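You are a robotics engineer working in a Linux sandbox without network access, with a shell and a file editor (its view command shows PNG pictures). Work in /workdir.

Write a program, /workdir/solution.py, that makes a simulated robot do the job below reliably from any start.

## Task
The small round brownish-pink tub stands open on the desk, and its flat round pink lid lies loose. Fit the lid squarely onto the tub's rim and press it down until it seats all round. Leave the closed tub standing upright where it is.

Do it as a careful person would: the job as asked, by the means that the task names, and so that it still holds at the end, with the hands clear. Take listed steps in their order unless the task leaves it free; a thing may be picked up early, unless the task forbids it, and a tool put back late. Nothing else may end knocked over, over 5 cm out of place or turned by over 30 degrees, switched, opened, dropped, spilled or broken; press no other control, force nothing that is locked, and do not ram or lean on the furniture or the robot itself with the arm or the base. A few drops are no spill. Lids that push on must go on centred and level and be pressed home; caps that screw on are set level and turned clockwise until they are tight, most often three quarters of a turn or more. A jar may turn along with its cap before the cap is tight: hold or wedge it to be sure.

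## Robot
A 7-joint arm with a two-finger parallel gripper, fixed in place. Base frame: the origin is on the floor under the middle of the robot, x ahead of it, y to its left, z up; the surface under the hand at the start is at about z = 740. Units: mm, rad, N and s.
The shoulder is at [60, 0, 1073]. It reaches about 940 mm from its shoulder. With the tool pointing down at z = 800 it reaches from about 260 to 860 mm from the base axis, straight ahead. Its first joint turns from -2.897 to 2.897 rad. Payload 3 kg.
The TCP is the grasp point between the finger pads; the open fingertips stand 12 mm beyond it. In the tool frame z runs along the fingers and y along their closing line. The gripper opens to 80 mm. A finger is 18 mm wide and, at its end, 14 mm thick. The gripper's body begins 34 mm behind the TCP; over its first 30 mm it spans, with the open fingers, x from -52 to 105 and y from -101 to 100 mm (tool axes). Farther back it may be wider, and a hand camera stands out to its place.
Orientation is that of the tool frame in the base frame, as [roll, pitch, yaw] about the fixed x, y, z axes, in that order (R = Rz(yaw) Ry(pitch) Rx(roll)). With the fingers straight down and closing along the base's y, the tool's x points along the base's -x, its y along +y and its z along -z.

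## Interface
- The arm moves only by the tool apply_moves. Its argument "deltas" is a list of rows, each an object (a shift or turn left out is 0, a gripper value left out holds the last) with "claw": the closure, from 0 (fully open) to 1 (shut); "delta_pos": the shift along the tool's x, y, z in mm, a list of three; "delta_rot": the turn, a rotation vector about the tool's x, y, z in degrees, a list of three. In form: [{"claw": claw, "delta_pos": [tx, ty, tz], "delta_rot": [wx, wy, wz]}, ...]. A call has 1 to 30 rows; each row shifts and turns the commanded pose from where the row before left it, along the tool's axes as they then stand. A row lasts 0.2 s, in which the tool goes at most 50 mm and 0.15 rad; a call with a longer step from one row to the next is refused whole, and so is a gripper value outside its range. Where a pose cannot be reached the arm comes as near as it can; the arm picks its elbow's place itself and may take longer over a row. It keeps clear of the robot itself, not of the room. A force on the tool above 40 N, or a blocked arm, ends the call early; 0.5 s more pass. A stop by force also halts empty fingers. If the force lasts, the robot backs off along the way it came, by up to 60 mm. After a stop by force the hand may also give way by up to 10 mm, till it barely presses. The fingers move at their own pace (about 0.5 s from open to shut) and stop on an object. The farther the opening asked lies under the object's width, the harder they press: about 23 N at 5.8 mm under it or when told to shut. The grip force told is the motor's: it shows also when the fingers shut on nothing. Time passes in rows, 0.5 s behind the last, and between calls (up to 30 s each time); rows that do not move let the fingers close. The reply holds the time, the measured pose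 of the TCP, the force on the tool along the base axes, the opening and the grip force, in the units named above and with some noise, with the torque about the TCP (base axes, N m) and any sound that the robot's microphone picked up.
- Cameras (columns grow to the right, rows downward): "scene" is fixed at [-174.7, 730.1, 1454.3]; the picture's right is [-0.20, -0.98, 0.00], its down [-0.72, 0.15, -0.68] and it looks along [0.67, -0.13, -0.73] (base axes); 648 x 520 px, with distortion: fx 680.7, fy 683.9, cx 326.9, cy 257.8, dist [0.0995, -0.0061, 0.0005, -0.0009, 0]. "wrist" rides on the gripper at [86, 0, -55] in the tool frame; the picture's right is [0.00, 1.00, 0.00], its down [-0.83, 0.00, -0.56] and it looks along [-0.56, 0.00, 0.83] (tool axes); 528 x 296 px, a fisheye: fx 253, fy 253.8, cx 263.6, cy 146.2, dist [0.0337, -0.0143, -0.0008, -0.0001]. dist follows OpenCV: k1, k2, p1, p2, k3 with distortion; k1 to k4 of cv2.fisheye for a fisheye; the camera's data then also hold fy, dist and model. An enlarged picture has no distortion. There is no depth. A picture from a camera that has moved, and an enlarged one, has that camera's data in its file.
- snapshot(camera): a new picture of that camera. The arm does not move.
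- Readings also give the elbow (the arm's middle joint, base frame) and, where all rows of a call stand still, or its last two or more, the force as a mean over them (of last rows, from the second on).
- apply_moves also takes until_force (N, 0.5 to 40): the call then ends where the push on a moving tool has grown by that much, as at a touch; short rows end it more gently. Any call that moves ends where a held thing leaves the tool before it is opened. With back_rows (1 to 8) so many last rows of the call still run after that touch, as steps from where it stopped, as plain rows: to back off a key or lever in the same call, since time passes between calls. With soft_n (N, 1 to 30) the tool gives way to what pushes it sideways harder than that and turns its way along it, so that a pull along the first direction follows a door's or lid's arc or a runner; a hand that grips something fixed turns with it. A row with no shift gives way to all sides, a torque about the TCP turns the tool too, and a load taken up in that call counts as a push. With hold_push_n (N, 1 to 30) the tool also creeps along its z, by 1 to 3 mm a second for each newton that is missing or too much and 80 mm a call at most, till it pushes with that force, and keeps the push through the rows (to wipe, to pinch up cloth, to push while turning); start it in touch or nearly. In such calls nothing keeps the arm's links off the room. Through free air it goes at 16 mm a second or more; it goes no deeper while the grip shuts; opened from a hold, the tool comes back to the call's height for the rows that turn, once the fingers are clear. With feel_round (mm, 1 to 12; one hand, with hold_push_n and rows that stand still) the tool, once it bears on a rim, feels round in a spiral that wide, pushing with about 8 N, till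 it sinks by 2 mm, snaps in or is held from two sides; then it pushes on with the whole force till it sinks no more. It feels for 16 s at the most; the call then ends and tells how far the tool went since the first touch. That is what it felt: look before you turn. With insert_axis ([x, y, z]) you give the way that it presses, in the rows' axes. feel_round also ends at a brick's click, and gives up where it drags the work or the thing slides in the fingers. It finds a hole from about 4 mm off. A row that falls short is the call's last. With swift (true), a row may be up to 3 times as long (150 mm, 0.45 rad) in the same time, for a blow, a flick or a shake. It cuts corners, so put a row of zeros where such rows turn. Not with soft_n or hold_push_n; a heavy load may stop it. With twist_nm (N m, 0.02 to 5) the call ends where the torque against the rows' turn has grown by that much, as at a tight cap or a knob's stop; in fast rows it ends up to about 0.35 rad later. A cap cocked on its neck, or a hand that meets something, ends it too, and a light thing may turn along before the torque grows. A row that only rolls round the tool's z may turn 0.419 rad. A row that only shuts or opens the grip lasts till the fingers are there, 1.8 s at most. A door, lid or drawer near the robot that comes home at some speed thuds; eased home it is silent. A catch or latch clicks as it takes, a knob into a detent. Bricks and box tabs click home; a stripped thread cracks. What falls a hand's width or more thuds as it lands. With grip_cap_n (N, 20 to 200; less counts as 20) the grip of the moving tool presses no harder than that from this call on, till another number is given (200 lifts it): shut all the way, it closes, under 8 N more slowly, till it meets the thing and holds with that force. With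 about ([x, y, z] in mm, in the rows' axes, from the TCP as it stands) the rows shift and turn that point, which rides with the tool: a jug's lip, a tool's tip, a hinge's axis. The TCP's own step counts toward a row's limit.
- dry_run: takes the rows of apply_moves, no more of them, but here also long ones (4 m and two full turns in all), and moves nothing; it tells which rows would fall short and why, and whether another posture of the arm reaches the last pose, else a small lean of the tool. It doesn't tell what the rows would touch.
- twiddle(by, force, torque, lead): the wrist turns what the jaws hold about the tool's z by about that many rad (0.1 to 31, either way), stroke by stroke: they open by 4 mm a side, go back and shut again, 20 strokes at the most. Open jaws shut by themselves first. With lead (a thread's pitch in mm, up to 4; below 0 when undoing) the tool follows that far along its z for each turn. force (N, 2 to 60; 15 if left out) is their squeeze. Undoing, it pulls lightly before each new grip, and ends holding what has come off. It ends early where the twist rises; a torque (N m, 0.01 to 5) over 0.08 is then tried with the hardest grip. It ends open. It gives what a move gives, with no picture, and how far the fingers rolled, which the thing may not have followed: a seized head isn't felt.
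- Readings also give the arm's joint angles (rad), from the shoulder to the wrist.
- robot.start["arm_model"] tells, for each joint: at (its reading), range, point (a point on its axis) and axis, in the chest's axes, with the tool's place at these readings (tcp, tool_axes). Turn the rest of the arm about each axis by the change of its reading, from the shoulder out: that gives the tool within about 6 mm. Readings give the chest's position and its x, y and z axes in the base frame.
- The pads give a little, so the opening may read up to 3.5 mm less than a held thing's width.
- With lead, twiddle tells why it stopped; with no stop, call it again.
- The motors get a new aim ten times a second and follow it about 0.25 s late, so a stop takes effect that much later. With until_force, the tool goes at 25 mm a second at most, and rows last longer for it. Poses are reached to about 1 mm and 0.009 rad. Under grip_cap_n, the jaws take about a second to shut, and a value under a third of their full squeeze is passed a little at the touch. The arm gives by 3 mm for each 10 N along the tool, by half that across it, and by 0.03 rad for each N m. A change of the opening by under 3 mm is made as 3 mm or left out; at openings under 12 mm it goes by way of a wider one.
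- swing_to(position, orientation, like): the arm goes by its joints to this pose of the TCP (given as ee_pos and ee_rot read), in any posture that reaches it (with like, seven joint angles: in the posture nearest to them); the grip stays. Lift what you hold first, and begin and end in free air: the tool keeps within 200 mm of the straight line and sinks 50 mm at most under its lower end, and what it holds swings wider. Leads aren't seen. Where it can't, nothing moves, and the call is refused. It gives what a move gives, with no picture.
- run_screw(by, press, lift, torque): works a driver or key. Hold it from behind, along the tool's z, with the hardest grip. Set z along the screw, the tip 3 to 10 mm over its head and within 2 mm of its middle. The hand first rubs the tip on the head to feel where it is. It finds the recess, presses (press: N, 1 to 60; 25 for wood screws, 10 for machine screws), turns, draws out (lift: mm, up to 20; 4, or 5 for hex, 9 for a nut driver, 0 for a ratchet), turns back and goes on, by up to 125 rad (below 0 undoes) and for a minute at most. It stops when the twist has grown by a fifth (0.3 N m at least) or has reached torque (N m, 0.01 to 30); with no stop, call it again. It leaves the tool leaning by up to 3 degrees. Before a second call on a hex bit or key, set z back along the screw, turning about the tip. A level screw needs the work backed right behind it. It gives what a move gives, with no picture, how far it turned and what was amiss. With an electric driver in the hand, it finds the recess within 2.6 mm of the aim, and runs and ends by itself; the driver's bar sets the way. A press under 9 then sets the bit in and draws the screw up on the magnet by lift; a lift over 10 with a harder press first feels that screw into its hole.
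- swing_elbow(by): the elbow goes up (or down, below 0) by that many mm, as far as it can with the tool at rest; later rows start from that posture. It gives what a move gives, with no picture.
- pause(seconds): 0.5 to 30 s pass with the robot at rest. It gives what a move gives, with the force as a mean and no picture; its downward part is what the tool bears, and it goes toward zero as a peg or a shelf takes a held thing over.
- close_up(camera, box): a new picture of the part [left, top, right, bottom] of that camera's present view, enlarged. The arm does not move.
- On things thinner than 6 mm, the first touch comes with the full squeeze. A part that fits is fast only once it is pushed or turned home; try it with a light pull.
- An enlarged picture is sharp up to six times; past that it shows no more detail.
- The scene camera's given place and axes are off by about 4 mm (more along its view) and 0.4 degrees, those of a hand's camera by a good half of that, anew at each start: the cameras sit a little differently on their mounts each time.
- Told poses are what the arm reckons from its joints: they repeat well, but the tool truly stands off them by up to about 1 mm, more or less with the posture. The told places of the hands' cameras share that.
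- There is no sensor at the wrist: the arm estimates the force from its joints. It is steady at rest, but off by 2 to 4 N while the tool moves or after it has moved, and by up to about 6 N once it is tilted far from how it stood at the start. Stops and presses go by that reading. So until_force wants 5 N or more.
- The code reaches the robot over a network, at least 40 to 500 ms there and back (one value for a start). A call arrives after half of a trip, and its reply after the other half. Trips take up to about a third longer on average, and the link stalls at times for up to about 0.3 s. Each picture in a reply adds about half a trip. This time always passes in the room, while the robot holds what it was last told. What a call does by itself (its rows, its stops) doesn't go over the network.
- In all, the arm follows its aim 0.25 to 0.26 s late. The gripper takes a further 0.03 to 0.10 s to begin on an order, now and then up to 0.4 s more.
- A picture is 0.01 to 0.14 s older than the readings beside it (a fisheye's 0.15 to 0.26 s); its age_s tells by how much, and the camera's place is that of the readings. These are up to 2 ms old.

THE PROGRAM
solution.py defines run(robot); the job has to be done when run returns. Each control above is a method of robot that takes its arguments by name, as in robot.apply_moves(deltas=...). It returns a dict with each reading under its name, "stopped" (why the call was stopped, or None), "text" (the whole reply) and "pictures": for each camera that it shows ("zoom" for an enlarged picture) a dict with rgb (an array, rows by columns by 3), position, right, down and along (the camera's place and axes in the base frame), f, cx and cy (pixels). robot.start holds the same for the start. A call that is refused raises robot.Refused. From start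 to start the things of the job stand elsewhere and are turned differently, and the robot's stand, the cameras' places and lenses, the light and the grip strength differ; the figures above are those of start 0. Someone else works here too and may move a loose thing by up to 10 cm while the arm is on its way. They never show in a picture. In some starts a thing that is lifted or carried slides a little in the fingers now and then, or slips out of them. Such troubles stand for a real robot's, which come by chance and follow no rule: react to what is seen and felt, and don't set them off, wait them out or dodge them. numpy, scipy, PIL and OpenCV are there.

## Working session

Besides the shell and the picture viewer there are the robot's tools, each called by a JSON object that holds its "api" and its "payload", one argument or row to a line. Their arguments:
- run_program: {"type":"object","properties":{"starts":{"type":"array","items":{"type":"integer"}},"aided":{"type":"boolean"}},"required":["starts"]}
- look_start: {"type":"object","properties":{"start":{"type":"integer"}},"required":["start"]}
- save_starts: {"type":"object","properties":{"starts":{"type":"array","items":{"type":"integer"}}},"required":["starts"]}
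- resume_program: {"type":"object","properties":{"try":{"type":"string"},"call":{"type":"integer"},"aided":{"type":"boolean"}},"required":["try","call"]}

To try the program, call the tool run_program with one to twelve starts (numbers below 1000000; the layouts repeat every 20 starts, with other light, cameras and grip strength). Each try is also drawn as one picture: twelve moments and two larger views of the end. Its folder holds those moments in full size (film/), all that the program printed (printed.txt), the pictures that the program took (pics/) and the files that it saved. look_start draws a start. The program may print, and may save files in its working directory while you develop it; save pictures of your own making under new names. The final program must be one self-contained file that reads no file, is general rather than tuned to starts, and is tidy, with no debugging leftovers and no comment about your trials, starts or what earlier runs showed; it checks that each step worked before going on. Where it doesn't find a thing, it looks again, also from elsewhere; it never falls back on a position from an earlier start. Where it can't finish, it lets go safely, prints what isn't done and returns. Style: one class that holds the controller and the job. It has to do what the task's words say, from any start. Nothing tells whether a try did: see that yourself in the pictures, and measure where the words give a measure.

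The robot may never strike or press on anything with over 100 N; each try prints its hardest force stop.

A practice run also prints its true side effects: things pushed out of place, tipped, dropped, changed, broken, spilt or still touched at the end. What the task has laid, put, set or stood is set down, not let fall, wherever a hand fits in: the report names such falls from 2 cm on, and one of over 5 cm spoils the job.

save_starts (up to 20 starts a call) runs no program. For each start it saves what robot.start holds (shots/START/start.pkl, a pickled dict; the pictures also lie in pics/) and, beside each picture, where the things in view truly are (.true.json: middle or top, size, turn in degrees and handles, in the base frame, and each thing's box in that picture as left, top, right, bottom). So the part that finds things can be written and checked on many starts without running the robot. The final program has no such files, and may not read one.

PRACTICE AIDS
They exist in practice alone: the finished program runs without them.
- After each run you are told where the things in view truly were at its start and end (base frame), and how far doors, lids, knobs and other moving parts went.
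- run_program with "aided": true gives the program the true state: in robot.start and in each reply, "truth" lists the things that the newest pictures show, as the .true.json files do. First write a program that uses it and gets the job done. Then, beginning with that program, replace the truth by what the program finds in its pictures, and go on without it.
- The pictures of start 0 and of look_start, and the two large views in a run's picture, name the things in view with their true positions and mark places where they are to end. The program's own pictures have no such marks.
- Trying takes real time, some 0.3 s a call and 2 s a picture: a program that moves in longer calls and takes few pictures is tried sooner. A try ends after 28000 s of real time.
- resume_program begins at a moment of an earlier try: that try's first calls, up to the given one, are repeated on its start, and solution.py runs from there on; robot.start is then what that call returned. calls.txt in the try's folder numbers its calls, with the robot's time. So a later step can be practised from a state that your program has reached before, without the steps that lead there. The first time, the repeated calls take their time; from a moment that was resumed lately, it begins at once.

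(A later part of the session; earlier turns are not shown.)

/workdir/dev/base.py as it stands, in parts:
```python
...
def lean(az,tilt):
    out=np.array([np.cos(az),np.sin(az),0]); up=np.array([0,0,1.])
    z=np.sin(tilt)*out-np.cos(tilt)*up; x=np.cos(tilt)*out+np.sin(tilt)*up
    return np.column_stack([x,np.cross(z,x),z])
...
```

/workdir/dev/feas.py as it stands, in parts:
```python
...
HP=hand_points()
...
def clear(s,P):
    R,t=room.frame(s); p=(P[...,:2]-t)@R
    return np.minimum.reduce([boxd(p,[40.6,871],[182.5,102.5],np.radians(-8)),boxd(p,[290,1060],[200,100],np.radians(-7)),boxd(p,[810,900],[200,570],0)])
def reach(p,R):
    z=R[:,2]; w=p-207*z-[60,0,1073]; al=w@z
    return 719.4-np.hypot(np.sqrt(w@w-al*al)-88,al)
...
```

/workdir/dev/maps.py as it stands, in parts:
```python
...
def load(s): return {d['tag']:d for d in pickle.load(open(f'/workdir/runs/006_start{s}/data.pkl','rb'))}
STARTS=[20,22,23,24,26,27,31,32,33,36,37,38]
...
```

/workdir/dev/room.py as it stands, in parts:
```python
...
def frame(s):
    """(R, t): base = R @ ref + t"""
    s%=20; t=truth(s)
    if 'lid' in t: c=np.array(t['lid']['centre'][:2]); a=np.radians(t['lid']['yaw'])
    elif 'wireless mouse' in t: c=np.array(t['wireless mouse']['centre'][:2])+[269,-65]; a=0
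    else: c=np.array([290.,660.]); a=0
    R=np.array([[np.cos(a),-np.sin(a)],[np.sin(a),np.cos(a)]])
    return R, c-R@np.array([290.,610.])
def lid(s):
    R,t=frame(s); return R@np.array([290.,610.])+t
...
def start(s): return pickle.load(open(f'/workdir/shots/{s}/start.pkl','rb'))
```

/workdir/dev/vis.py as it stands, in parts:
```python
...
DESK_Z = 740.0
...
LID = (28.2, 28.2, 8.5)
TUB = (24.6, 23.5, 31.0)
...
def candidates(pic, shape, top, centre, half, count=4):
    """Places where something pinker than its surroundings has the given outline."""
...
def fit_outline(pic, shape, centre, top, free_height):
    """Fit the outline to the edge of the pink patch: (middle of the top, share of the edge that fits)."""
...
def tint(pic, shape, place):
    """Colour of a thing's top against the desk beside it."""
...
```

```bash
cd /workdir && cat dev/base.py dev/base2.py dev/base3.py dev/room.py dev/feas.py dev/maps.py dev/t_fit.py; cat solution.py | tail -80
```

```text
import numpy as np, cv2
from scipy.spatial.transform import Rotation as Rot

def pose(r):
    return np.array(r['ee_pos'],float), Rot.from_euler('xyz',r['ee_rot']).as_matrix()
def lean(az,tilt):
    out=np.array([np.cos(az),np.sin(az),0]); up=np.array([0,0,1.])
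    z=np.sin(tilt)*out-np.cos(tilt)*up; x=np.cos(tilt)*out+np.sin(tilt)*up
    return np.column_stack([x,np.cross(z,x),z])
class B:
    def __init__(s,robot):
        s.robot=robot; s.r=robot.start; s.truth={}
        s.note(s.r)
    def note(s,r):
        if 'ee_pos' in r: s.r=r
        for t in r.get('truth') or []:
            if 'size' in t and (t['name']=='small tub' or (t['name']=='lid' and t['size'][0]>50)): s.truth[t['name']]=t
        return r
    def rows(s,p0,R0,p1,R1,step=40,astep=0.14):
        rv=Rot.from_matrix(R0.T@R1).as_rotvec()
        n=max(1,int(np.ceil(max(np.linalg.norm(p1-p0)/step,np.linalg.norm(rv)/astep))))
        out=[];R=R0
        for i in range(n):
            out.append({'delta_pos':(R.T@(p1-p0)/n).tolist(),'delta_rot':np.degrees(rv/n).tolist()})
            R=R@Rot.from_rotvec(rv/n).as_matrix()
        return out
    def go(s,p1,R1=None,step=40,hold=0,**kw):
        p0,R0=pose(s.r)
        if R1 is None: R1=R0
        rows=s.rows(p0,R0,np.array(p1,float),R1,step)+[{}]*hold
        for i in range(0,len(rows),30):
            s.note(s.robot.apply_moves(deltas=rows[i:i+30],**kw))
        p,R=pose(s.r)
        print('go',np.round(p1,1),'err',np.round(p-p1,1),np.round(np.degrees(Rot.from_matrix(R@R1.T).as_rotvec()),2),'q',s.r['joint angles'],'F',s.r['wrist_force'],'w',s.r['grip_width'],s.r['stopped'],'t',s.r['clock'])
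        return s.r
    def roll(s,a):
        n=int(np.ceil(abs(a)/0.4))
        s.note(s.robot.apply_moves(deltas=[{'delta_rot':[0,0,np.degrees(a/n)]}]*n))
        print('roll',s.r['text'])
    def zoom(s,cam,c,rad):
        pic=s.pics[cam]
        uv=project(pic,np.array(c,float)[None])[0]
        h=rad*pic['f']/np.linalg.norm(c-pic['position'])
        H,W=pic['rgb'].shape[:2]
        box=[max(0,uv[0]-h),max(0,uv[1]-h),min(W,uv[0]+h),min(H,uv[1]+h)]
        r=s.robot.close_up(camera=cam,box=[int(b) for b in box])
        z=r['pictures']['zoom']
        print('zoom',cam,box,{k:(v.shape if k=='rgb' else v) for k,v in z.items()})
        return z
def project(pic,P):
    d=P-pic['position']; x=d@pic['right']; y=d@pic['down']; z=d@pic['along']
    m=pic.get('model'); k=pic.get('dist')
    if m=='fisheye':
        r=np.hypot(x,y)+1e-9; t=np.arctan2(r,z); td=t*(1+k[0]*t**2+k[1]*t**4+k[2]*t**6+k[3]*t**8)
        a,b=x/r*td,y/r*td
    else:
        a,b=x/z,y/z
        if m=='radial':
            r2=a*a+b*b; g=1+k[0]*r2+k[1]*r2**2+k[4]*r2**3
            a,b=a*g+2*k[2]*a*b+k[3]*(r2+2*a*a), b*g+k[2]*(r2+2*b*b)+2*k[3]*a*b
    return np.stack([pic['cx']+pic['f']*a,pic['cy']+pic.get('fy',pic['f'])*b],-1)
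class Arm:
    def __init__(s,st):
        m=st['arm_model']; s.q0=np.array(m['at']); s.lim=np.array(m['range']); c=np.array(st['chest position'])
        s.pt=np.array(m['point'])+c; s.ax=np.array(m['axis']); s.ax/=np.linalg.norm(s.ax,axis=1)[:,None]
        s.tcp=np.array(m['tcp'])+c; s.R=Rot.from_matrix(np.array(m['tool_axes']).T).as_matrix()
    def fk(s,q):
        R=np.eye(3); t=np.zeros(3); P=[];A=[]
        for i in range(7):
            P.append(R@s.pt[i]+t); A.append(R@s.ax[i])
            Q=cv2.Rodrigues(s.ax[i]*(q[i]-s.q0[i]))[0]; t=t+R@(s.pt[i]-Q@s.pt[i]); R=R@Q
        p=R@s.tcp+t; A=np.array(A)
        return p,R@s.R,np.vstack([np.cross(A,p-np.array(P)).T,200*A.T])
    def ik(s,p1,R1,q,q3=0):
        q=q.copy()
        for i in range(80):
            p,R,J=s.fk(q); e=np.r_[p1-p,200*cv2.Rodrigues(R1@R.T)[0].ravel(),100*(q3-q[2])]
            J=np.vstack([J,100*np.eye(7)[2]])
            d=J.T@np.linalg.solve(J@J.T+25*np.eye(7),e); q+=d*min(1,.3/np.abs(d).max())
            if np.abs(e).max()<.05: break
        return q,np.abs(e).max()
class C(B):
    def __init__(s,robot):
        B.__init__(s,robot)
        if 'arm_model' in robot.start: s.arm=Arm(robot.start)
    def swing(s,q1):
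        q0=np.array(s.r['joint angles']); p0,R0=pose(s.r); rows=[]
        for t in np.linspace(0,1,15)[1:]:
            p,R,_=s.arm.fk(q0+t*(q1-q0)); rows+=s.rows(p0,R0,p,R,45,.145); p0,R0=p,R
        for i in range(0,len(rows),30): s.note(s.robot.apply_moves(deltas=rows[i:i+30]))
        print('swing',np.round(q1,2),s.r['joint angles'],s.r['stopped'])
    def look(s,c,rad,cams=('wrist',)):
        for cam in cams:
            r=s.note(s.robot.snapshot(camera=cam)); s.pics={cam:r['pictures'][cam]}
            pic=s.pics[cam]; uv=project(pic,np.array(c,float)[None])[0]
            h=rad*pic['f']/np.linalg.norm(c-pic['position']); H,W=pic['rgb'].shape[:2]
            box=[max(0,uv[0]-h),max(0,uv[1]-h),min(W,uv[0]+h),min(H,uv[1]+h)]
            s.note(s.robot.close_up(camera=cam,box=[int(b) for b in box]))
        print('  truth',[(t['centre'],t['tilt'],t['foot_top_z']) for t in s.truth.values()])
    def claw(s,c,**kw):
        s.note(s.robot.apply_moves(deltas=[{'claw':c}],**kw)); print('claw',c,s.r['grip_width'],s.r['finger_force'],s.r['wrist_force'],s.r['ee_pos'])
    def extra(s):
        t=[l for l in s.r['text'].split('\n') if not l.startswith(('clock','ee_','wrist_f','torque','grip_w','finger_f','joint','elbow','chest'))]
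        if t: print('   ',t)
class D(C):
    def __init__(s,robot):
        C.__init__(s,robot); s.cmd=pose(s.r); s.quiet=False
    def go(s,p1,R1=None,step=40,hold=0,**kw):
        p0,R0=s.cmd; p1=np.array(p1,float)
        if R1 is None: R1=R0
        rows=s.rows(p0,R0,p1,R1,step)+[{}]*hold
        s.cmd=(p1,R1)
        for i in range(0,len(rows),30):
            s.note(s.robot.apply_moves(deltas=rows[i:i+30],**kw))
            if s.r['stopped']: s.cmd=pose(s.r); break
        p,R=pose(s.r)
        heard=[l for l in s.r['text'].split('\n') if 'heard' in l]
        if not s.quiet or heard or s.r['stopped']: print('go',np.round(p1,1),'err',np.round(p-p1,1),'F',s.r['wrist_force'],'T',s.r['torque'],'w',s.r['grip_width'],(s.r['stopped'] or '')[:50],heard)
        return s.r
    def swing(s,q1):
        q0=np.array(s.r['joint angles']); p0,R0=s.cmd; rows=[]
        for t in np.linspace(0,1,15)[1:]:
            p,R,_=s.arm.fk(q0+t*(q1-q0)); rows+=s.rows(p0,R0,p,R,45,.145); p0,R0=p,R
        for i in range(0,len(rows),30): s.note(s.robot.apply_moves(deltas=rows[i:i+30]))
        s.cmd=(p0,R0)
        print('swing',np.round(q1,2),s.r['joint angles'],s.r['stopped'])
    def tell(s):
        s.note(s.robot.snapshot(camera='wrist')); print('  truth',[(t['centre'],t['tilt'],t['foot_top_z']) for t in s.truth.values()])
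import pickle, json, numpy as np
def truth(s):
    t=json.load(open(f'/workdir/shots/{s}/pics/000_scene.true.json'))['things']
    return {x['name']:x for x in t if not (x['name']=='lid' and x['size'][0]<50)}
def frame(s):
    """(R, t): base = R @ ref + t"""
    s%=20; t=truth(s)
    if 'lid' in t: c=np.array(t['lid']['centre'][:2]); a=np.radians(t['lid']['yaw'])
    elif 'wireless mouse' in t: c=np.array(t['wireless mouse']['centre'][:2])+[269,-65]; a=0
    else: c=np.array([290.,660.]); a=0
    R=np.array([[np.cos(a),-np.sin(a)],[np.sin(a),np.cos(a)]])
    return R, c-R@np.array([290.,610.])
def lid(s):
    R,t=frame(s); return R@np.array([290.,610.])+t
def tub(s): return np.array(truth(s%20)['small tub']['centre'][:2])
def start(s): return pickle.load(open(f'/workdir/shots/{s}/start.pkl','rb'))
import sys; sys.path.insert(0,'/workdir/dev')
from base import *; import room, itertools
from PIL import Image
def hand_points():
    P=[]
    for z,hx,hy in [(-34,16,94),(-40,19,100),(-60,22,101),(-80,26,101),(-100,30,99),(-120,20,98)]:
        for y in np.linspace(-hy,hy,21):
            for x in np.linspace(-hx,hx,5): P.append([x,y,z])
    Rc=Rot.from_rotvec([0,np.radians(-34),0]).as_matrix()
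    for v in itertools.product([-13,0,13],repeat=3): P.append(np.array([88,0,-60])+Rc@v)
    for v in itertools.product([-52,-30],[-16,16],[-47,-85]): P.append(v)
    for z in range(-290,-100,20):
        for a in np.linspace(0,6.28,16): P.append([46*np.cos(a),46*np.sin(a),z])
    for v in itertools.product([-30,30],[-88],[-110,-135]): P.append(v)
    for v in itertools.product([-9,9],[-54,54],[12,-10]): P.append(v)
    return np.array(P,float)
HP=hand_points()
def boxd(p,c,h,a):
    Q=np.array([[np.cos(a),-np.sin(a)],[np.sin(a),np.cos(a)]]); q=np.abs((p-c)@Q)-h
    return np.linalg.norm(np.maximum(q,0),axis=-1)+np.minimum(q.max(-1),0)
def clear(s,P):
    R,t=room.frame(s); p=(P[...,:2]-t)@R
    return np.minimum.reduce([boxd(p,[40.6,871],[182.5,102.5],np.radians(-8)),boxd(p,[290,1060],[200,100],np.radians(-7)),boxd(p,[810,900],[200,570],0)])
def reach(p,R):
    z=R[:,2]; w=p-207*z-[60,0,1073]; al=w@z
    return 719.4-np.hypot(np.sqrt(w@w-al*al)-88,al)
if __name__=='__main__':
    tiles=[]
    for s in range(20):
        tub=room.tub(s); az=np.arctan2(tub[1],tub[0]-60); best={}
        img=np.zeros((23,72,3),np.uint8)
        for i,th in enumerate(range(-30,85,5)):
            for j,dp in enumerate(range(-180,180,5)):
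                R=lean(az+np.radians(dp),np.radians(th)); p=np.r_[tub,764+12*np.cos(np.radians(th))+9*abs(np.sin(np.radians(th)))]-R@[0,0,5]*[1,1,0]
                rm=reach(p,R); c=clear(s,HP@R.T+p).min()
                img[22-i,j]=[200*(c<5),0,200*(rm<5)] if min(c,rm)<5 else [0,min(255,80+5*min(c,rm)),0]
                if 29<dp<61: img[22-i,j]//=2
                for name,ok in (('out',0<=th<=40 and not 29<dp<61),('outany',0<=th<=45),('in',-25<=th<0 and not 29<dp<61),('vert',th==0 and not 29<dp<61)):
                    if ok and min(rm,c)>best.get(name,(-99,))[0]: best[name]=(round(min(rm,c)),dp,th)
        print(s,best)
        im=cv2.resize(img,None,fx=5,fy=6,interpolation=cv2.INTER_NEAREST); cv2.line(im,(182,0),(182,138),(255,255,255)); cv2.line(im,(0,99),(360,99),(255,255,255)); cv2.putText(im,str(s),(3,15),0,.6,(255,255,255),2)
        tiles.append(np.pad(im,((2,2),(2,2),(0,0))))
    Image.fromarray(np.vstack([np.hstack(tiles[i:i+4]) for i in range(0,20,4)])).save('/workdir/tmp.png')
import sys; sys.path.insert(0,'/workdir/dev')
from base import *; import room, pickle
from PIL import Image
def load(s): return {d['tag']:d for d in pickle.load(open(f'/workdir/runs/006_start{s}/data.pkl','rb'))}
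STARTS=[20,22,23,24,26,27,31,32,33,36,37,38]
def top(pic,s,step=2):
    R,t=room.frame(s)
    X,Y=np.meshgrid(np.arange(0,760,step),np.arange(1040,380,-step))
    P=np.stack([X,Y],-1)@R.T+t; P=np.concatenate([P,np.full(X.shape+(1,),740.)],-1)
    uv=project(pic,P.reshape(-1,3)).reshape(X.shape+(2,)).astype(np.float32)
    return cv2.remap(pic['rgb'],uv[...,0],uv[...,1],cv2.INTER_LINEAR)
if __name__=='__main__':
    rows=[]
    for s in (24,31,36,38):
        d=load(s); rows.append(np.hstack([top(d[t]['pic'],s) for t in 'ABDCE']))
    Image.fromarray((255*(np.vstack(rows)/255.)**.75).astype(np.uint8)).save('/workdir/tmp.png')
from maps import load, STARTS, room
from vis import *
import warnings; warnings.simplefilter('ignore')
np.set_printoptions(linewidth=200,precision=2,suppress=True,floatmode='fixed')
for tag,shape,key in (('zlid',LID,'lid'),('ztub',TUB,'small tub')):
  print(tag)
  for s in STARTS:
    d=load(s); pic=d[tag]['pic']; c=room.lid(s) if key=='lid' else room.tub(s); top=DESK_Z+shape[2]
    R=d[tag]['pose'][1]; f=R[:2,2]/np.hypot(*R[:2,2]); y=R[:2,1]
    sc,xy=candidates(pic,shape,top,c+[9,-7],30,1)[0]
    p,sh=fit_outline(pic,shape,xy,top,True); p2,sh2=fit_outline(pic,shape,xy,top,False)
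    e=p[:2]-c; e2=p2[:2]-c
    print(s,'%.2f'%sc,'free',np.array([e@f,e@y,p[2]-top]),'%.2f'%sh,'fixed',np.array([e2@f,e2@y]),'%.2f'%sh2,*tint(pic,shape,p))
            p,R,J=s.fk(q); e=np.r_[p1-p,200*cv2.Rodrigues(R1@R.T)[0].ravel(),100*(q3-q[2])]
            J=np.vstack([J,100*np.eye(7)[2]])
            d=J.T@np.linalg.solve(J@J.T+25*np.eye(7),e); q+=d*min(1,.3/np.abs(d).max())
            if np.abs(e).max()<.05: break
        return q,np.abs(e).max()
class C(B):
    def __init__(s,robot):
        B.__init__(s,robot)
        if 'arm_model' in robot.start: s.arm=Arm(robot.start)
    def swing(s,q1):
        q0=np.array(s.r['joint angles']); p0,R0=pose(s.r); rows=[]
        for t in np.linspace(0,1,15)[1:]:
            p,R,_=s.arm.fk(q0+t*(q1-q0)); rows+=s.rows(p0,R0,p,R,45,.145); p0,R0=p,R
        for i in range(0,len(rows),30): s.note(s.robot.apply_moves(deltas=rows[i:i+30]))
        print('swing',np.round(q1,2),s.r['joint angles'],s.r['stopped'])
    def look(s,c,rad,cams=('wrist',)):
        for cam in cams:
            r=s.note(s.robot.snapshot(camera=cam)); s.pics={cam:r['pictures'][cam]}
            pic=s.pics[cam]; uv=project(pic,np.array(c,float)[None])[0]
            h=rad*pic['f']/np.linalg.norm(c-pic['position']); H,W=pic['rgb'].shape[:2]
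            box=[max(0,uv[0]-h),max(0,uv[1]-h),min(W,uv[0]+h),min(H,uv[1]+h)]
            s.note(s.robot.close_up(camera=cam,box=[int(b) for b in box]))
        print('  truth',[(t['centre'],t['tilt'],t['foot_top_z']) for t in s.truth.values()])
    def claw(s,c,**kw):
        s.note(s.robot.apply_moves(deltas=[{'claw':c}],**kw)); print('claw',c,s.r['grip_width'],s.r['finger_force'],s.r['wrist_force'],s.r['ee_pos'])
    def extra(s):
        t=[l for l in s.r['text'].split('\n') if not l.startswith(('clock','ee_','wrist_f','torque','grip_w','finger_f','joint','elbow','chest'))]
        if t: print('   ',t)
class D(C):
    def __init__(s,robot):
        C.__init__(s,robot); s.cmd=pose(s.r); s.quiet=False
    def go(s,p1,R1=None,step=40,hold=0,**kw):
        p0,R0=s.cmd; p1=np.array(p1,float)
        if R1 is None: R1=R0
        rows=s.rows(p0,R0,p1,R1,step)+[{}]*hold
        s.cmd=(p1,R1)
        for i in range(0,len(rows),30):
            s.note(s.robot.apply_moves(deltas=rows[i:i+30],**kw))
            if s.r['stopped']: s.cmd=pose(s.r); break
        p,R=pose(s.r)
        heard=[l for l in s.r['text'].split('\n') if 'heard' in l]
        if not s.quiet or heard or s.r['stopped']: print('go',np.round(p1,1),'err',np.round(p-p1,1),'F',s.r['wrist_force'],'T',s.r['torque'],'w',s.r['grip_width'],(s.r['stopped'] or '')[:50],heard)
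        return s.r
    def swing(s,q1):
        q0=np.array(s.r['joint angles']); p0,R0=s.cmd; rows=[]
        for t in np.linspace(0,1,15)[1:]:
            p,R,_=s.arm.fk(q0+t*(q1-q0)); rows+=s.rows(p0,R0,p,R,45,.145); p0,R0=p,R
        for i in range(0,len(rows),30): s.note(s.robot.apply_moves(deltas=rows[i:i+30]))
        s.cmd=(p0,R0)
        print('swing',np.round(q1,2),s.r['joint angles'],s.r['stopped'])
    def tell(s):
        s.note(s.robot.snapshot(camera='wrist')); print('  truth',[(t['centre'],t['tilt'],t['foot_top_z']) for t in s.truth.values()])
PLAN={0: ([290.0, 710.0], [339.0, 817.0], 25), 1: ([290.0, 610.0], [356.0, 724.0], 30), 2: ([290.0, 610.0], [320.0, 773.0], 45), 3: ([636.0, 227.0], [758.0, 352.0], 60), 4: ([601.0, 191.0], [781.0, 352.0], 60), 5: ([290.0, 610.0], [310.0, 734.0], 50), 6: ([672.0, 332.0], [762.0, 419.0], 45), 7: ([290.0, 610.0], [275.0, 688.0], 65), 8: ([340.0, 660.0], [347.0, 747.0], 40), 9: ([290.0, 610.0], [336.0, 722.0], 40), 10: ([240.0, 610.0], [267.0, 711.0], 45), 11: ([240.0, 610.0], [465.0, 599.0], -55), 12: ([290.0, 660.0], [285.0, 773.0], 50), 13: ([672.0, 262.0], [825.0, 355.0], 40), 14: ([290.0, 660.0], [288.0, 731.0], 50), 15: ([290.0, 660.0], [361.0, 779.0], 25), 16: ([707.0, 226.0], [863.0, 364.0], 40), 17: ([340.0, 610.0], [399.0, 734.0], 35), 18: ([240.0, 710.0], [181.0, 789.0], 30), 19: ([290.0, 610.0], [324.0, 716.0], 45)}
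import pickle
def run(robot):
    b=D(robot); b.quiet=True; data=[]
    t=np.array(b.truth['small tub']['centre'][:2])
    lid,tub,dp=min(PLAN.values(),key=lambda v:np.linalg.norm(v[1]-t)); lid=np.r_[lid,745]; tub=np.r_[tub,760]
    def keep(tag,r,cam):
        b.note(r); data.append(dict(tag=tag,pic=r['pictures'][cam],pose=pose(b.r),truth={k:v['centre'] for k,v in b.truth.items()})); return r['pictures'][cam]
    def snap(tag): return keep(tag,robot.snapshot(camera='wrist'),'wrist')
    def zoom(tag,cam,pic,c,rad):
        uv=project(pic,np.array(c,float)[None])[0]; h=rad*pic['f']/np.linalg.norm(c-pic['position']); H,W=pic['rgb'].shape[:2]
        box=[int(v) for v in (max(0,uv[0]-h),max(0,uv[1]-h),min(W,uv[0]+h),min(H,uv[1]+h))]
        if box[2]-box[0]>8 and box[3]-box[1]>8: keep(tag,robot.close_up(camera=cam,box=box),'zoom')
    sc=keep('scene',robot.start,'scene'); keep('start',robot.start,'wrist')
    zoom('zscene_lid','scene',sc,lid,60); zoom('zscene_tub','scene',sc,tub,60)
    az=np.arctan2(lid[1],lid[0]-60); out=np.array([np.cos(az),np.sin(az),0]); sg=np.sign(dp)
    R=lean(az+sg*np.radians(35),np.radians(40)); A=np.r_[lid[:2],940]-130*out
    q,e=b.arm.ik(A,R,np.array([az,.3,0,2.2,1.5*sg,.6,1.0*sg])); b.swing(q); b.go(A,R); snap('A')
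    b.go(np.r_[lid[:2],930],R); snap('B')
    if 'lid' in b.truth: lid=np.array(b.truth['lid']['centre'])
    b.go(np.r_[lid[:2],815],R); zoom('zlid','wrist',snap('D'),lid,50)
    b.go(np.r_[lid[:2],880],R)
    az=np.arctan2(tub[1],tub[0]-60); R=lean(az+np.radians(dp),np.radians(40)); f=np.r_[R[:2,2],0]/np.hypot(*R[:2,2])
    b.go(np.r_[(lid[:2]+tub[:2])/2,880]-80*f,R)
    b.go(np.r_[tub[:2],880]-80*f,R); snap('C')
    b.go(np.r_[tub[:2],800]-65*f,R); pic=snap('E'); zoom('ztub','wrist',pic,np.array(b.truth['small tub']['centre']),50)
    print(b.r['joint angles'])
    pickle.dump(data,open('data.pkl','wb'))
```

View /workdir/start0/pics/000_scene.png

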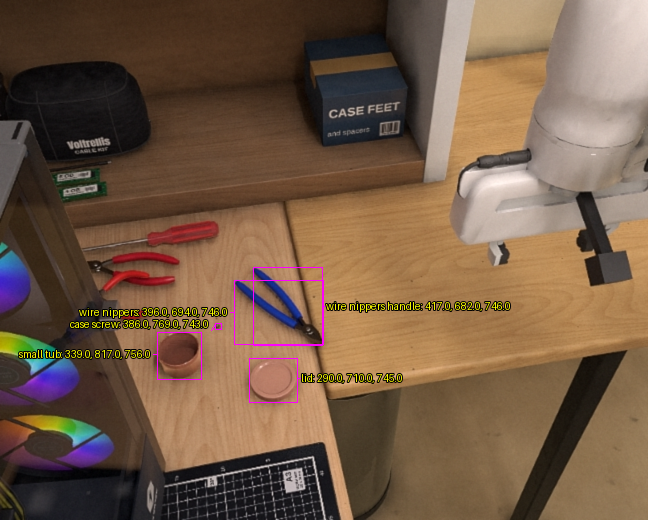

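```bash
cd /workdir/dev && cat > t_scene.py <<'E'
from maps import load, STARTS, room
from vis import *
import warnings,time; warnings.simplefilter('ignore')
np.set_printoptions(linewidth=200,precision=2,suppress=True,floatmode='fixed')
for s in range(20):
    pic=room.start(s)['pictures']['scene']
    # where the axis meets the desk
    c=(pic['position']+pic['along']*(740-pic['position'][2])/pic['along'][2])[:2]
    t0=time.time(); out=[]
    for shape,tr in ((LID,room.lid(s)),(TUB,room.tub(s))):
        f=candidates(pic,shape,DESK_Z+shape[2],c,550,5)
        out.append(' '.join(('*' if np.linalg.norm(xy-tr)<15 else 'o' if min(np.linalg.norm(xy-room.lid(s)),np.linalg.norm(xy-room.tub(s)))<40 else ' ')+'%.2f'%sc for sc,xy in f))
    print(s,np.round(c),'|'.join(out),round(time.time()-t0,1))
E
python t_scene.py
```

```text
0 [474.00 599.00] *1.00  0.93  0.81 o0.78  0.77| 0.92 *0.91 o0.85  0.79  0.75 1.5
1 [466.00 495.00] *1.00  0.93  0.86 o0.80  0.77| 0.92 *0.90 o0.89  0.83  0.74 1.4
2 [-81.00 773.00] *0.99 o0.76  0.60  0.58  0.55|*1.00  0.68  0.66  0.63  0.57 1.4
3 [498.00 226.00] *0.91 o0.81  0.57  0.53  0.46|*0.73 o0.72  0.52  0.50  0.46 1.4
4 [652.00 585.00] *1.00 o0.75  0.64  0.56  0.53|*0.99  0.64 o0.62  0.57  0.55 1.5
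5 [-39.00 799.00] *0.98 o0.67  0.63  0.61  0.60|*1.00  0.68  0.65 o0.59  0.57 1.4
6 [449.00 397.00] *0.87 o0.81  0.55  0.52  0.51|*0.85 o0.73  0.60  0.55  0.55 1.5
7 [448.00 493.00] *1.00  1.00  0.76 o0.75  0.73| 1.00 *0.97  0.86  0.83  0.73 1.4
8 [213.00 556.00] *0.90 o0.74  0.56  0.53  0.52|*0.89 o0.83  0.54  0.51  0.51 1.4
9 [530.00 506.00] *1.00  0.99  0.82  0.75 o0.73|*0.96 o0.81  0.81  0.77  0.72 1.4
10 [533.00 520.00] *1.00  0.84  0.81  0.75  0.70|*0.99  0.88  0.79  0.74  0.72 1.5
11 [187.00 422.00] *0.96 o0.87  0.56  0.52  0.51|*0.88 o0.83  0.59  0.54  0.52 1.5
12 [491.00 520.00] *1.00  1.00  0.90  0.88  0.88| 1.00 *0.94  0.88  0.87  0.84 1.6
13 [777.00 713.00] *1.00 o0.76 o0.64  0.55  0.54|*0.99  0.66  0.62  0.61  0.55 1.6
14 [510.00 461.00] *1.00 o0.82  0.76  0.67  0.64|o0.97 *0.88  0.77  0.77  0.67 1.6
15 [554.00 518.00] *1.00  0.88  0.82  0.76  0.73|*0.98  0.87  0.79  0.69  0.68 1.6
16 [708.00 472.00] *0.99 o0.81  0.72  0.69  0.68|*0.98 o0.96  0.68  0.67  0.65 1.6
17 [ 95.00 776.00] *0.98 o0.76  0.73  0.69  0.66|*0.94  0.80  0.73  0.70  0.65 1.6
18 [352.00 603.00] *1.00  1.00 o0.79  0.74  0.72|*0.87  0.85  0.81  0.75  0.75 1.6
19 [250.00 463.00] *1.00 o0.78  0.66  0.57  0.54|*0.88 o0.78  0.64  0.59  0.58 1.6
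```

```bash
cd /workdir/dev && cat > t_scene2.py <<'E'
from maps import load, STARTS, room
from vis import *
from PIL import Image
import warnings,time; warnings.simplefilter('ignore')
np.set_printoptions(linewidth=200,precision=2,suppress=True,floatmode='fixed')
tiles=[]
for s in STARTS:
    d=load(s)
    for tag in ('zscene_lid','zscene_tub'):
        pic=d[tag]['pic']; tiles.append(cv2.resize(pic['rgb'],(240,192),interpolation=cv2.INTER_AREA)); o=[]
        tr=room.lid(s) if 'lid' in tag else room.tub(s)
        for shape in (LID,TUB):
            sc,xy=candidates(pic,shape,DESK_Z+shape[2],tr,40,1)[0]
            p,sh=fit_outline(pic,shape,xy,DESK_Z+shape[2],False)
            o.append('%.2f %.2f %s %s'%(sc,sh,p[:2]-tr,tint(pic,shape,p)[0]))
        print(s,tag[-3:],' | '.join(o))
Image.fromarray(np.vstack([np.hstack(tiles[i:i+6]) for i in range(0,24,6)])).save('/workdir/tmp.png')
E
python t_scene2.py
```

```text
20 lid 1.00 0.93 [11.05  2.24] [-0.03  0.11 -0.12] | 0.87 0.28 [-1.37  3.40] [-0.03  0.11 -0.12]
20 tub 0.76 0.26 [27.67  4.81] [-0.53  0.27 -0.07] | 0.95 0.88 [13.58  3.29] [-0.57  0.28 -0.07]
22 lid 0.95 0.84 [-0.19  1.12] [ 0.08  0.04 -0.12] | 0.57 0.27 [4.13 3.34] [ 0.08  0.01 -0.13]
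22 tub 0.71 0.27 [-10.90  -1.09] [-1.23  0.47  0.10] | 0.85 0.59 [1.69 0.91] [-1.26  0.49  0.10]
23 lid 0.97 0.82 [4.12 1.00] [-0.08  0.11 -0.06] | 0.82 0.29 [8.90 1.67] [-0.08  0.11 -0.06]
23 tub 0.79 0.29 [-2.60  2.34] [-1.04  0.38  0.09] | 0.79 0.64 [4.03 1.94] [-1.24  0.48  0.14]
24 lid 1.00 0.98 [ 3.83 -6.53] [-0.01  0.10 -0.13] | 0.58 0.27 [ -4.95 -26.43] [-0.04  0.11 -0.12]
24 tub 0.75 0.24 [19.77 20.09] [-0.17  0.24 -0.09] | 1.00 0.40 [ 4.37 -6.27] [-0.36  0.24 -0.07]
26 lid 1.00 0.93 [3.91 2.26] [-0.02  0.10 -0.13] | 0.64 0.24 [-13.53   5.63] [-0.04  0.11 -0.13]
26 tub 0.75 0.21 [26.12  0.26] [-0.48  0.26 -0.07] | 0.97 0.68 [7.12 1.64] [-0.51  0.27 -0.07]
27 lid 1.00 0.86 [1.04 1.99] [-0.01  0.11 -0.13] | 0.52 0.29 [-23.51   5.13] [-0.03  0.11 -0.13]
27 tub 0.77 0.27 [26.61  1.93] [-0.53  0.28 -0.09] | 0.99 0.63 [3.24 2.30] [-0.59  0.28 -0.07]
31 lid 1.00 0.83 [12.45 -2.40] [-0.04  0.11 -0.11] | 0.99 0.18 [7.14 0.52] [-0.04  0.11 -0.11]
31 tub 0.75 0.20 [26.84 -9.17] [-0.57  0.28 -0.07] | 0.95 0.71 [14.94 -3.41] [-0.60  0.28 -0.07]
32 lid 0.99 0.64 [0.84 0.49] [-0.10  0.12 -0.07] | 0.68 0.29 [3.59 4.13] [-0.09  0.12 -0.06]
32 tub 0.74 0.11 [-5.44 -6.73] [-1.41  0.44  0.15] | 0.82 0.57 [ 0.01 -0.46] [-1.51  0.52  0.16]
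33 lid 1.00 0.54 [5.12 1.81] [-0.07  0.13 -0.09] | 0.84 0.17 [11.09  6.76] [-0.07  0.12 -0.09]
33 tub 0.75 0.33 [ 0.57 -2.09] [-0.58  0.19 -0.09] | 0.87 0.66 [3.93 0.87] [-0.73  0.21 -0.08]
36 lid 0.96 0.80 [-10.57   5.04] [-0.01  0.07 -0.09] | 0.84 0.14 [-2.59  4.99] [-0.01  0.07 -0.09]
36 tub 0.83 0.26 [-15.38   6.98] [-0.85  0.35  0.04] | 0.91 0.77 [-9.60  5.03] [-1.11  0.41  0.09]
37 lid 1.00 0.84 [-3.94 -1.28] [-0.07  0.11 -0.06] | 0.81 0.32 [0.98 9.09] [-0.08  0.11 -0.06]
37 tub 0.87 0.26 [-6.49 -6.86] [-0.87  0.34  0.07] | 0.84 0.79 [-3.38 -0.77] [-1.46  0.49  0.13]
38 lid 0.98 0.64 [1.88 4.08] [-0.11  0.13 -0.07] | 0.66 0.24 [4.92 7.50] [-0.10  0.12 -0.06]
38 tub 0.75 0.27 [-10.90  -3.68] [-1.03  0.53  0.17] | 0.79 0.62 [-0.15  2.52] [-1.06  0.56  0.18]
```

View /workdir/tmp.png

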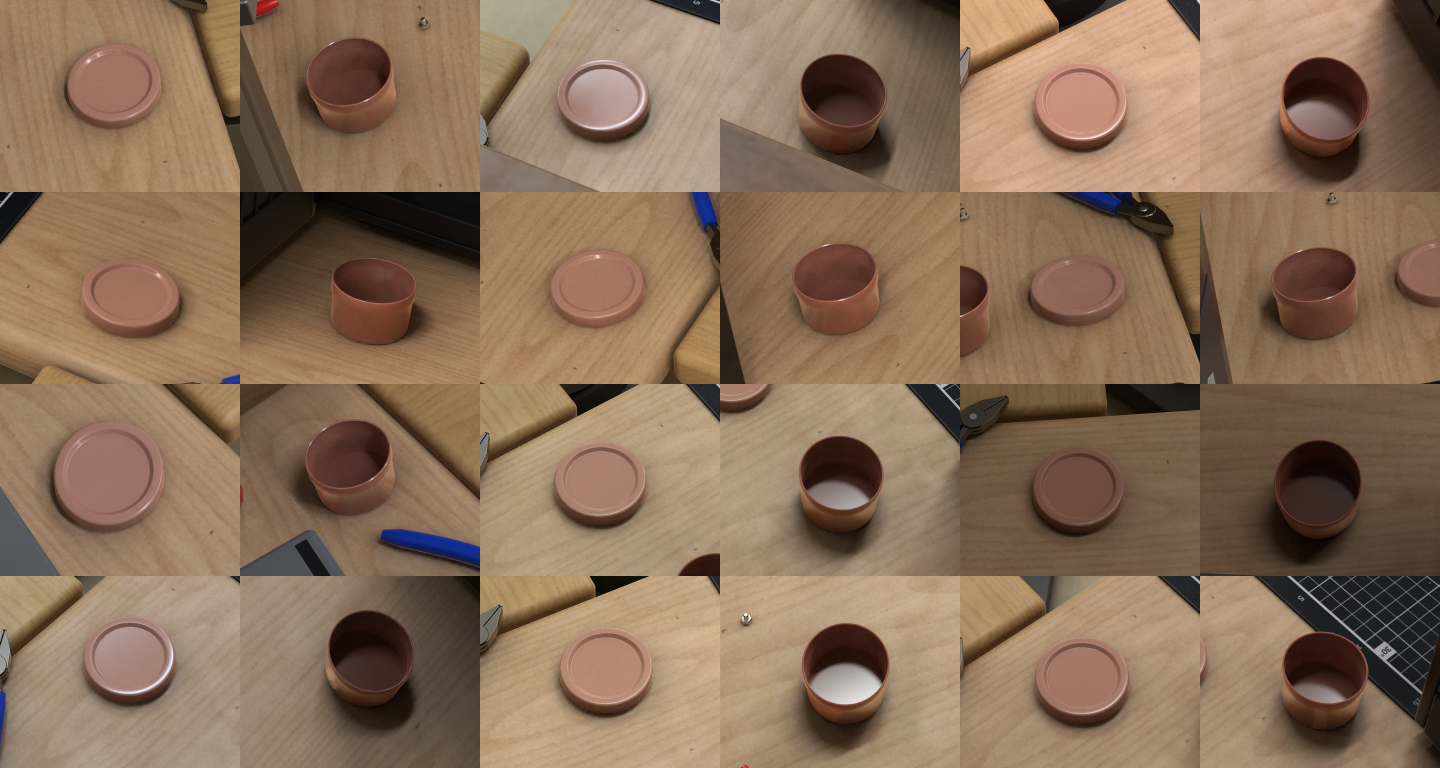

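```bash
cd /workdir/dev
cat > t16.py <<'E'
from feas import *
np.set_printoptions(linewidth=220)
for s in (16,13,18,7,14,12,2,11):
    tub=room.tub(s); az=np.arctan2(tub[1],tub[0]-60); print('layout',s,'r',np.hypot(tub[1],tub[0]-60).round())
    dps=list(range(-70,85,5))
    print('    ',' '.join('%4d'%d for d in dps))
    for th in ((40,45,50,55,60,65) if s==16 else (35,45)):
        row=[]
        for dp in dps:
            R=lean(az+np.radians(dp),np.radians(th)); G=R@[-5.5,0,8.4]
            p=np.r_[tub-G[:2],766-(R@[-9,0,12])[2]]
            rm=reach(p,R); c=clear(s,HP@R.T+p).min(); row.append('%3d%s'%(max(-99,min(rm,c)),'r' if rm<c else 'c'))
        print('%4d'%th,' '.join(row))
E
python t16.py
```

```text
layout 16 r 882.0
      -70  -65  -60  -55  -50  -45  -40  -35  -30  -25  -20  -15  -10   -5    0    5   10   15   20   25   30   35   40   45   50   55   60   65   70   75   80
  40 -99c -92c -80c -70c -60c -56c -57c -56c -55c -52c -48c -45c -40c -34c -29c -25c -19c -15c -13c -10c  -7c  -3c  -4r -10r -16r -24r -32r -41r -51r -61r -72r
  45 -99c -91c -79c -70c -61c -62c -63c -62c -58c -54c -52c -46c -39c -35c -30c -24c -19c -15c -12c  -9c  -5c  -1c   0r  -5r -13r -21r -30r -40r -50r -61r -73r
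  50 -99c -91c -80c -70c -67c -68c -68c -66c -60c -58c -52c -46c -41c -36c -29c -25c -19c -14c -11c  -8c  -4c   0c   3r  -2r -10r -18r -28r -39r -50r -63r -75r
  55 -99c -92c -81c -70c -72c -73c -73c -65c -64c -58c -53c -46c -41c -36c -30c -24c -19c -14c -11c  -7c  -3c   1c   6r   0r  -8r -17r -27r -39r -51r -64r -78r
  60 -99c -92c -79c -75c -77c -77c -73c -69c -65c -59c -52c -45c -42c -36c -30c -25c -19c -14c -10c  -6c  -2c   3c   8r   1r  -6r -16r -27r -39r -53r -67r -82r
  65 -99c -92c -81c -78c -80c -81c -72c -72c -65c -60c -53c -47c -42c -37c -31c -25c -19c -14c -10c  -6c   0c   4c   9r   2r  -6r -16r -28r -41r -55r -70r -86r
layout 13 r 843.0
      -70  -65  -60  -55  -50  -45  -40  -35  -30  -25  -20  -15  -10   -5    0    5   10   15   20   25   30   35   40   45   50   55   60   65   70   75   80
  35 -70c -57c -47c -37c -28c -20c -16c -16c -15c -13c -10c  -7c  -4c   0c   5c  10c  15c  18c  20c  22c  25c  29c  26r  21r  15r   8r   1r  -6r -15r -24r -33r
  45 -75c -60c -48c -39c -27c -28c -29c -28c -26c -20c -18c -12c  -7c   0c   3c   9c  15c  19c  21c  24c  28c  33c  37r  31r  24r  15r   6r  -2r -13r -24r -36r
layout 18 r 798.0
      -70  -65  -60  -55  -50  -45  -40  -35  -30  -25  -20  -15  -10   -5    0    5   10   15   20   25   30   35   40   45   50   55   60   65   70   75   80
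  35 -32c -30c -28c -27c -21c -14c  -8c   0c   6c  14c  19c  23c  27c  23c  19c  14c  10c   8c   8c  10c   9c   9c  10c   8c   8c  11c  14c  17c  21c  19r  10r
  45 -31c -30c -27c -21c -15c  -8c  -1c   6c  12c  16c  20c  24c  28c  27c  26c  25c  24c  24c  25c  27c  27c  27c  26c  25c  24c  24c  25c  26c  27c  18r   7r
layout 7 r 721.0
      -70  -65  -60  -55  -50  -45  -40  -35  -30  -25  -20  -15  -10   -5    0    5   10   15   20   25   30   35   40   45   50   55   60   65   70   75   80
  35 -27c -27c -23c -19c -16c -12c -10c  -8c  -7c  -3c   3c  11c  20c  28c  33c  35c  38c  42c  46c  48c  45c  41c  39c  37c  36c  35c  36c  37c  37c  36c  35c
  45 -33c -26c -23c -19c -15c -13c -11c  -8c  -4c   3c  11c  20c  28c  32c  34c  36c  39c  43c  47c  52c  54c  53c  53c  52c  52c  53c  54c  55c  55c  54c  53c
layout 14 r 766.0
      -70  -65  -60  -55  -50  -45  -40  -35  -30  -25  -20  -15  -10   -5    0    5   10   15   20   25   30   35   40   45   50   55   60   65   70   75   80
  35 -16c -19c -13c -10c  -7c  -5c  -2c   0c   0c   2c   8c  17c  25c  33c  42c  49c  51c  54c  58c  62c  59c  56c  53c  51c  50c  50c  50c  52c  52c  51c  42r
  45 -26c -19c -16c -10c  -7c  -4c  -1c   0c   1c   8c  16c  25c  34c  42c  48c  49c  52c  55c  59c  63c  67c  68c  67c  67c  67c  67c  68c  69c  61r  50r  38r
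layout 12 r 805.0
      -70  -65  -60  -55  -50  -45  -40  -35  -30  -25  -20  -15  -10   -5    0    5   10   15   20   25   30   35   40   45   50   55   60   65   70   75   80
  35 -38c -43c -35c -38c -32c -30c -27c -25c -21c -18c -16c -15c -13c  -5c   3c  11c  19c  24c  25c  27c  30c  33c  37c  39c  36c  34c  32c  30c  22r  13r   3r
  45 -51c -44c -43c -38c -35c -30c -26c -23c -21c -20c -16c -13c  -5c   2c  11c  19c  25c  25c  26c  28c  31c  34c  38c  43c  48c  47c  43r  34r  23r  12r   0r
layout 2 r 816.0
      -70  -65  -60  -55  -50  -45  -40  -35  -30  -25  -20  -15  -10   -5    0    5   10   15   20   25   30   35   40   45   50   55   60   65   70   75   80
  35 -61c -49c -38c -29c -24c -26c -27c -26c -23c -21c -20c -13c -10c  -6c  -1c   2c   6c   8c  10c  12c  16c  20c  27c  34c  42r  35r  28r  20r  12r   3r  -6r
  45 -61c -50c -39c -36c -38c -39c -36c -32c -31c -25c -19c -16c -10c  -6c  -2c   2c   6c   9c  11c  15c  19c  26c  34c  43c  50r  42r  33r  23r  13r   2r  -9r
layout 11 r 723.0
      -70  -65  -60  -55  -50  -45  -40  -35  -30  -25  -20  -15  -10   -5    0    5   10   15   20   25   30   35   40   45   50   55   60   65   70   75   80
  35  42c  43c  43c  44c  43c  42c  42c  43c  43c  44c  42c  35c  28c  22c  16c  11c   6c   2c   0c  -2c  -4c  -7c -12c -17c -22c -27c -30c -34c -46c -56c -65c
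  45  59c  60c  61c  61c  60c  60c  59c  59c  59c  56c  49c  42c  34c  28c  21c  15c  10c   6c   2c  -1c  -3c  -7c -13c -20c -26c -32c -38c -54c -68c -81c -93c
```

```bash
cd /workdir/dev
python - <<'E'
import room, numpy as np
for s in range(20):
    st=room.start(s); p=np.array(st['ee_pos']); R,t=room.frame(s)
    l=room.lid(s); u=room.tub(s)
    f=lambda v:(int(np.hypot(v[0]-60,v[1])),int(np.degrees(np.arctan2(v[1],v[0]-60))))
    print(s,p.round(),np.round(st['ee_rot'],2),'start',f(p),'lid',f(l),'tub',f(u),'ref start',((p[:2]-t)@R).round(),'ref tub',((u-t)@R).round(),'yaw',round(np.degrees(np.arctan2(R[1,0],R[0,0]))),np.round(st['joint angles'],1))
E
python maps.py
```

```text
0 [255. 428. 955.] [3.14 0.   3.14] start (470, 65) lid (746, 72) tub (863, 71) ref start [255. 328.] ref tub [339. 717.] yaw 0 [ 1.1 -0.1  0.   2.5  0.   0.7  1.1]
1 [ 246.  486. 1049.] [-3.14  0.    3.14] start (520, 69) lid (651, 69) tub (782, 67) ref start [246. 486.] ref tub [356. 724.] yaw 0 [ 1.2 -0.1  0.   2.2  0.   1.   1.2]
2 [-111.  389.  981.] [-3.14  0.    3.14] start (424, 113) lid (651, 69) tub (815, 71) ref start [-111.  389.] ref tub [320. 773.] yaw 0 [ 1.8 -0.2  0.1  2.6  0.   0.8  1.9]
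3 [534.  19. 973.] [-3.14 -0.    3.14] start (473, 2) lid (619, 21) tub (781, 26) ref start [364. 391.] ref tub [288. 785.] yaw -45 [ 0.  -0.1  0.   2.4  0.   0.8  0. ]
4 [436. 213. 955.] [3.14 0.   3.14] start (431, 29) lid (573, 19) tub (802, 26) ref start [157. 509.] ref tub [303. 851.] yaw -45 [ 0.5 -0.2  0.   2.6  0.   0.7  0.5]
5 [-116.  473.  963.] [-3.14  0.    3.14] start (504, 110) lid (651, 69) tub (775, 71) ref start [-116.  473.] ref tub [310. 734.] yaw 0 [ 1.9  0.  -0.   2.3  0.   0.8  1.9]
6 [325. 412. 998.] [3.14 0.   3.14] start (490, 57) lid (696, 28) tub (817, 30) ref start [-12. 422.] ref tub [292. 735.] yaw -45 [ 1.  -0.1  0.   2.4  0.   0.9  1. ]
7 [ 167.  485. 1055.] [-3.14  0.   -3.14] start (496, 77) lid (651, 69) tub (720, 72) ref start [167. 485.] ref tub [275. 688.] yaw 0 [ 1.3 -0.1  0.   2.3  0.   1.   1.4]
8 [ 239.  406. 1006.] [-3.14  0.    3.14] start (443, 66) lid (716, 67) tub (800, 68) ref start [189. 356.] ref tub [297. 697.] yaw 0 [ 1.1 -0.2  0.   2.5  0.   0.9  1.2]
9 [ 384.  401. 1038.] [-3.14  0.    3.14] start (515, 51) lid (651, 69) tub (772, 69) ref start [384. 401.] ref tub [336. 722.] yaw 0 [ 0.9 -0.1  0.   2.2  0.   1.   0.9]
10 [ 399.  314. 1044.] [-3.14  0.   -3.14] start (462, 42) lid (636, 73) tub (740, 73) ref start [449. 314.] ref tub [317. 711.] yaw 0 [ 0.7 -0.2  0.   2.4  0.   1.   0.7]
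11 [ -74.  474. 1039.] [-3.14  0.    3.14] start (492, 105) lid (636, 73) tub (723, 55) ref start [-24. 474.] ref tub [515. 599.] yaw 0 [ 0.7 -0.3  1.1  2.3  0.3  1.   1.6]
12 [259. 351. 962.] [3.14 0.   3.14] start (403, 60) lid (698, 70) tub (805, 73) ref start [259. 301.] ref tub [285. 723.] yaw 0 [ 1.1 -0.3  0.   2.7  0.   0.7  1.1]
13 [401. 273. 978.] [ 3.14  0.   -3.14] start (436, 38) lid (665, 23) tub (843, 24) ref start [ 90. 426.] ref tub [332. 784.] yaw -45 [ 0.7 -0.2  0.   2.6  0.   0.8  0.7]
14 [ 439.  207. 1048.] [3.14 0.   3.14] start (431, 28) lid (698, 70) tub (765, 72) ref start [439. 157.] ref tub [288. 681.] yaw 0 [ 0.5 -0.3  0.   2.5  0.   1.   0.5]
15 [ 253.  338. 1032.] [3.14 0.   3.14] start (389, 60) lid (698, 70) tub (835, 68) ref start [253. 288.] ref tub [361. 729.] yaw 0 [ 1.  -0.4  0.   2.6  0.   1.   1. ]
16 [519. 209. 969.] [ 3.14  0.   -3.14] start (504, 24) lid (685, 19) tub (881, 24) ref start [170. 465.] ref tub [303. 818.] yaw -45 [ 0.3  0.   0.1  2.3 -0.   0.8  0.4]
17 [  -2.  462. 1054.] [3.14 0.   3.14] start (465, 97) lid (671, 65) tub (808, 65) ref start [-52. 462.] ref tub [349. 734.] yaw 0 [ 0.9 -0.3  0.8  2.4  0.3  1.   1.5]
18 [180. 488. 962.] [-3.14  0.    3.14] start (502, 76) lid (732, 75) tub (798, 81) ref start [230. 388.] ref tub [231. 689.] yaw 0 [1.3 0.  0.  2.4 0.  0.8 1.3]
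19 [452. 330. 958.] [ 3.14  0.   -3.14] start (512, 40) lid (651, 69) tub (763, 69) ref start [452. 330.] ref tub [324. 716.] yaw 0 [ 0.7  0.1  0.   2.3 -0.   0.8  0.7]
```

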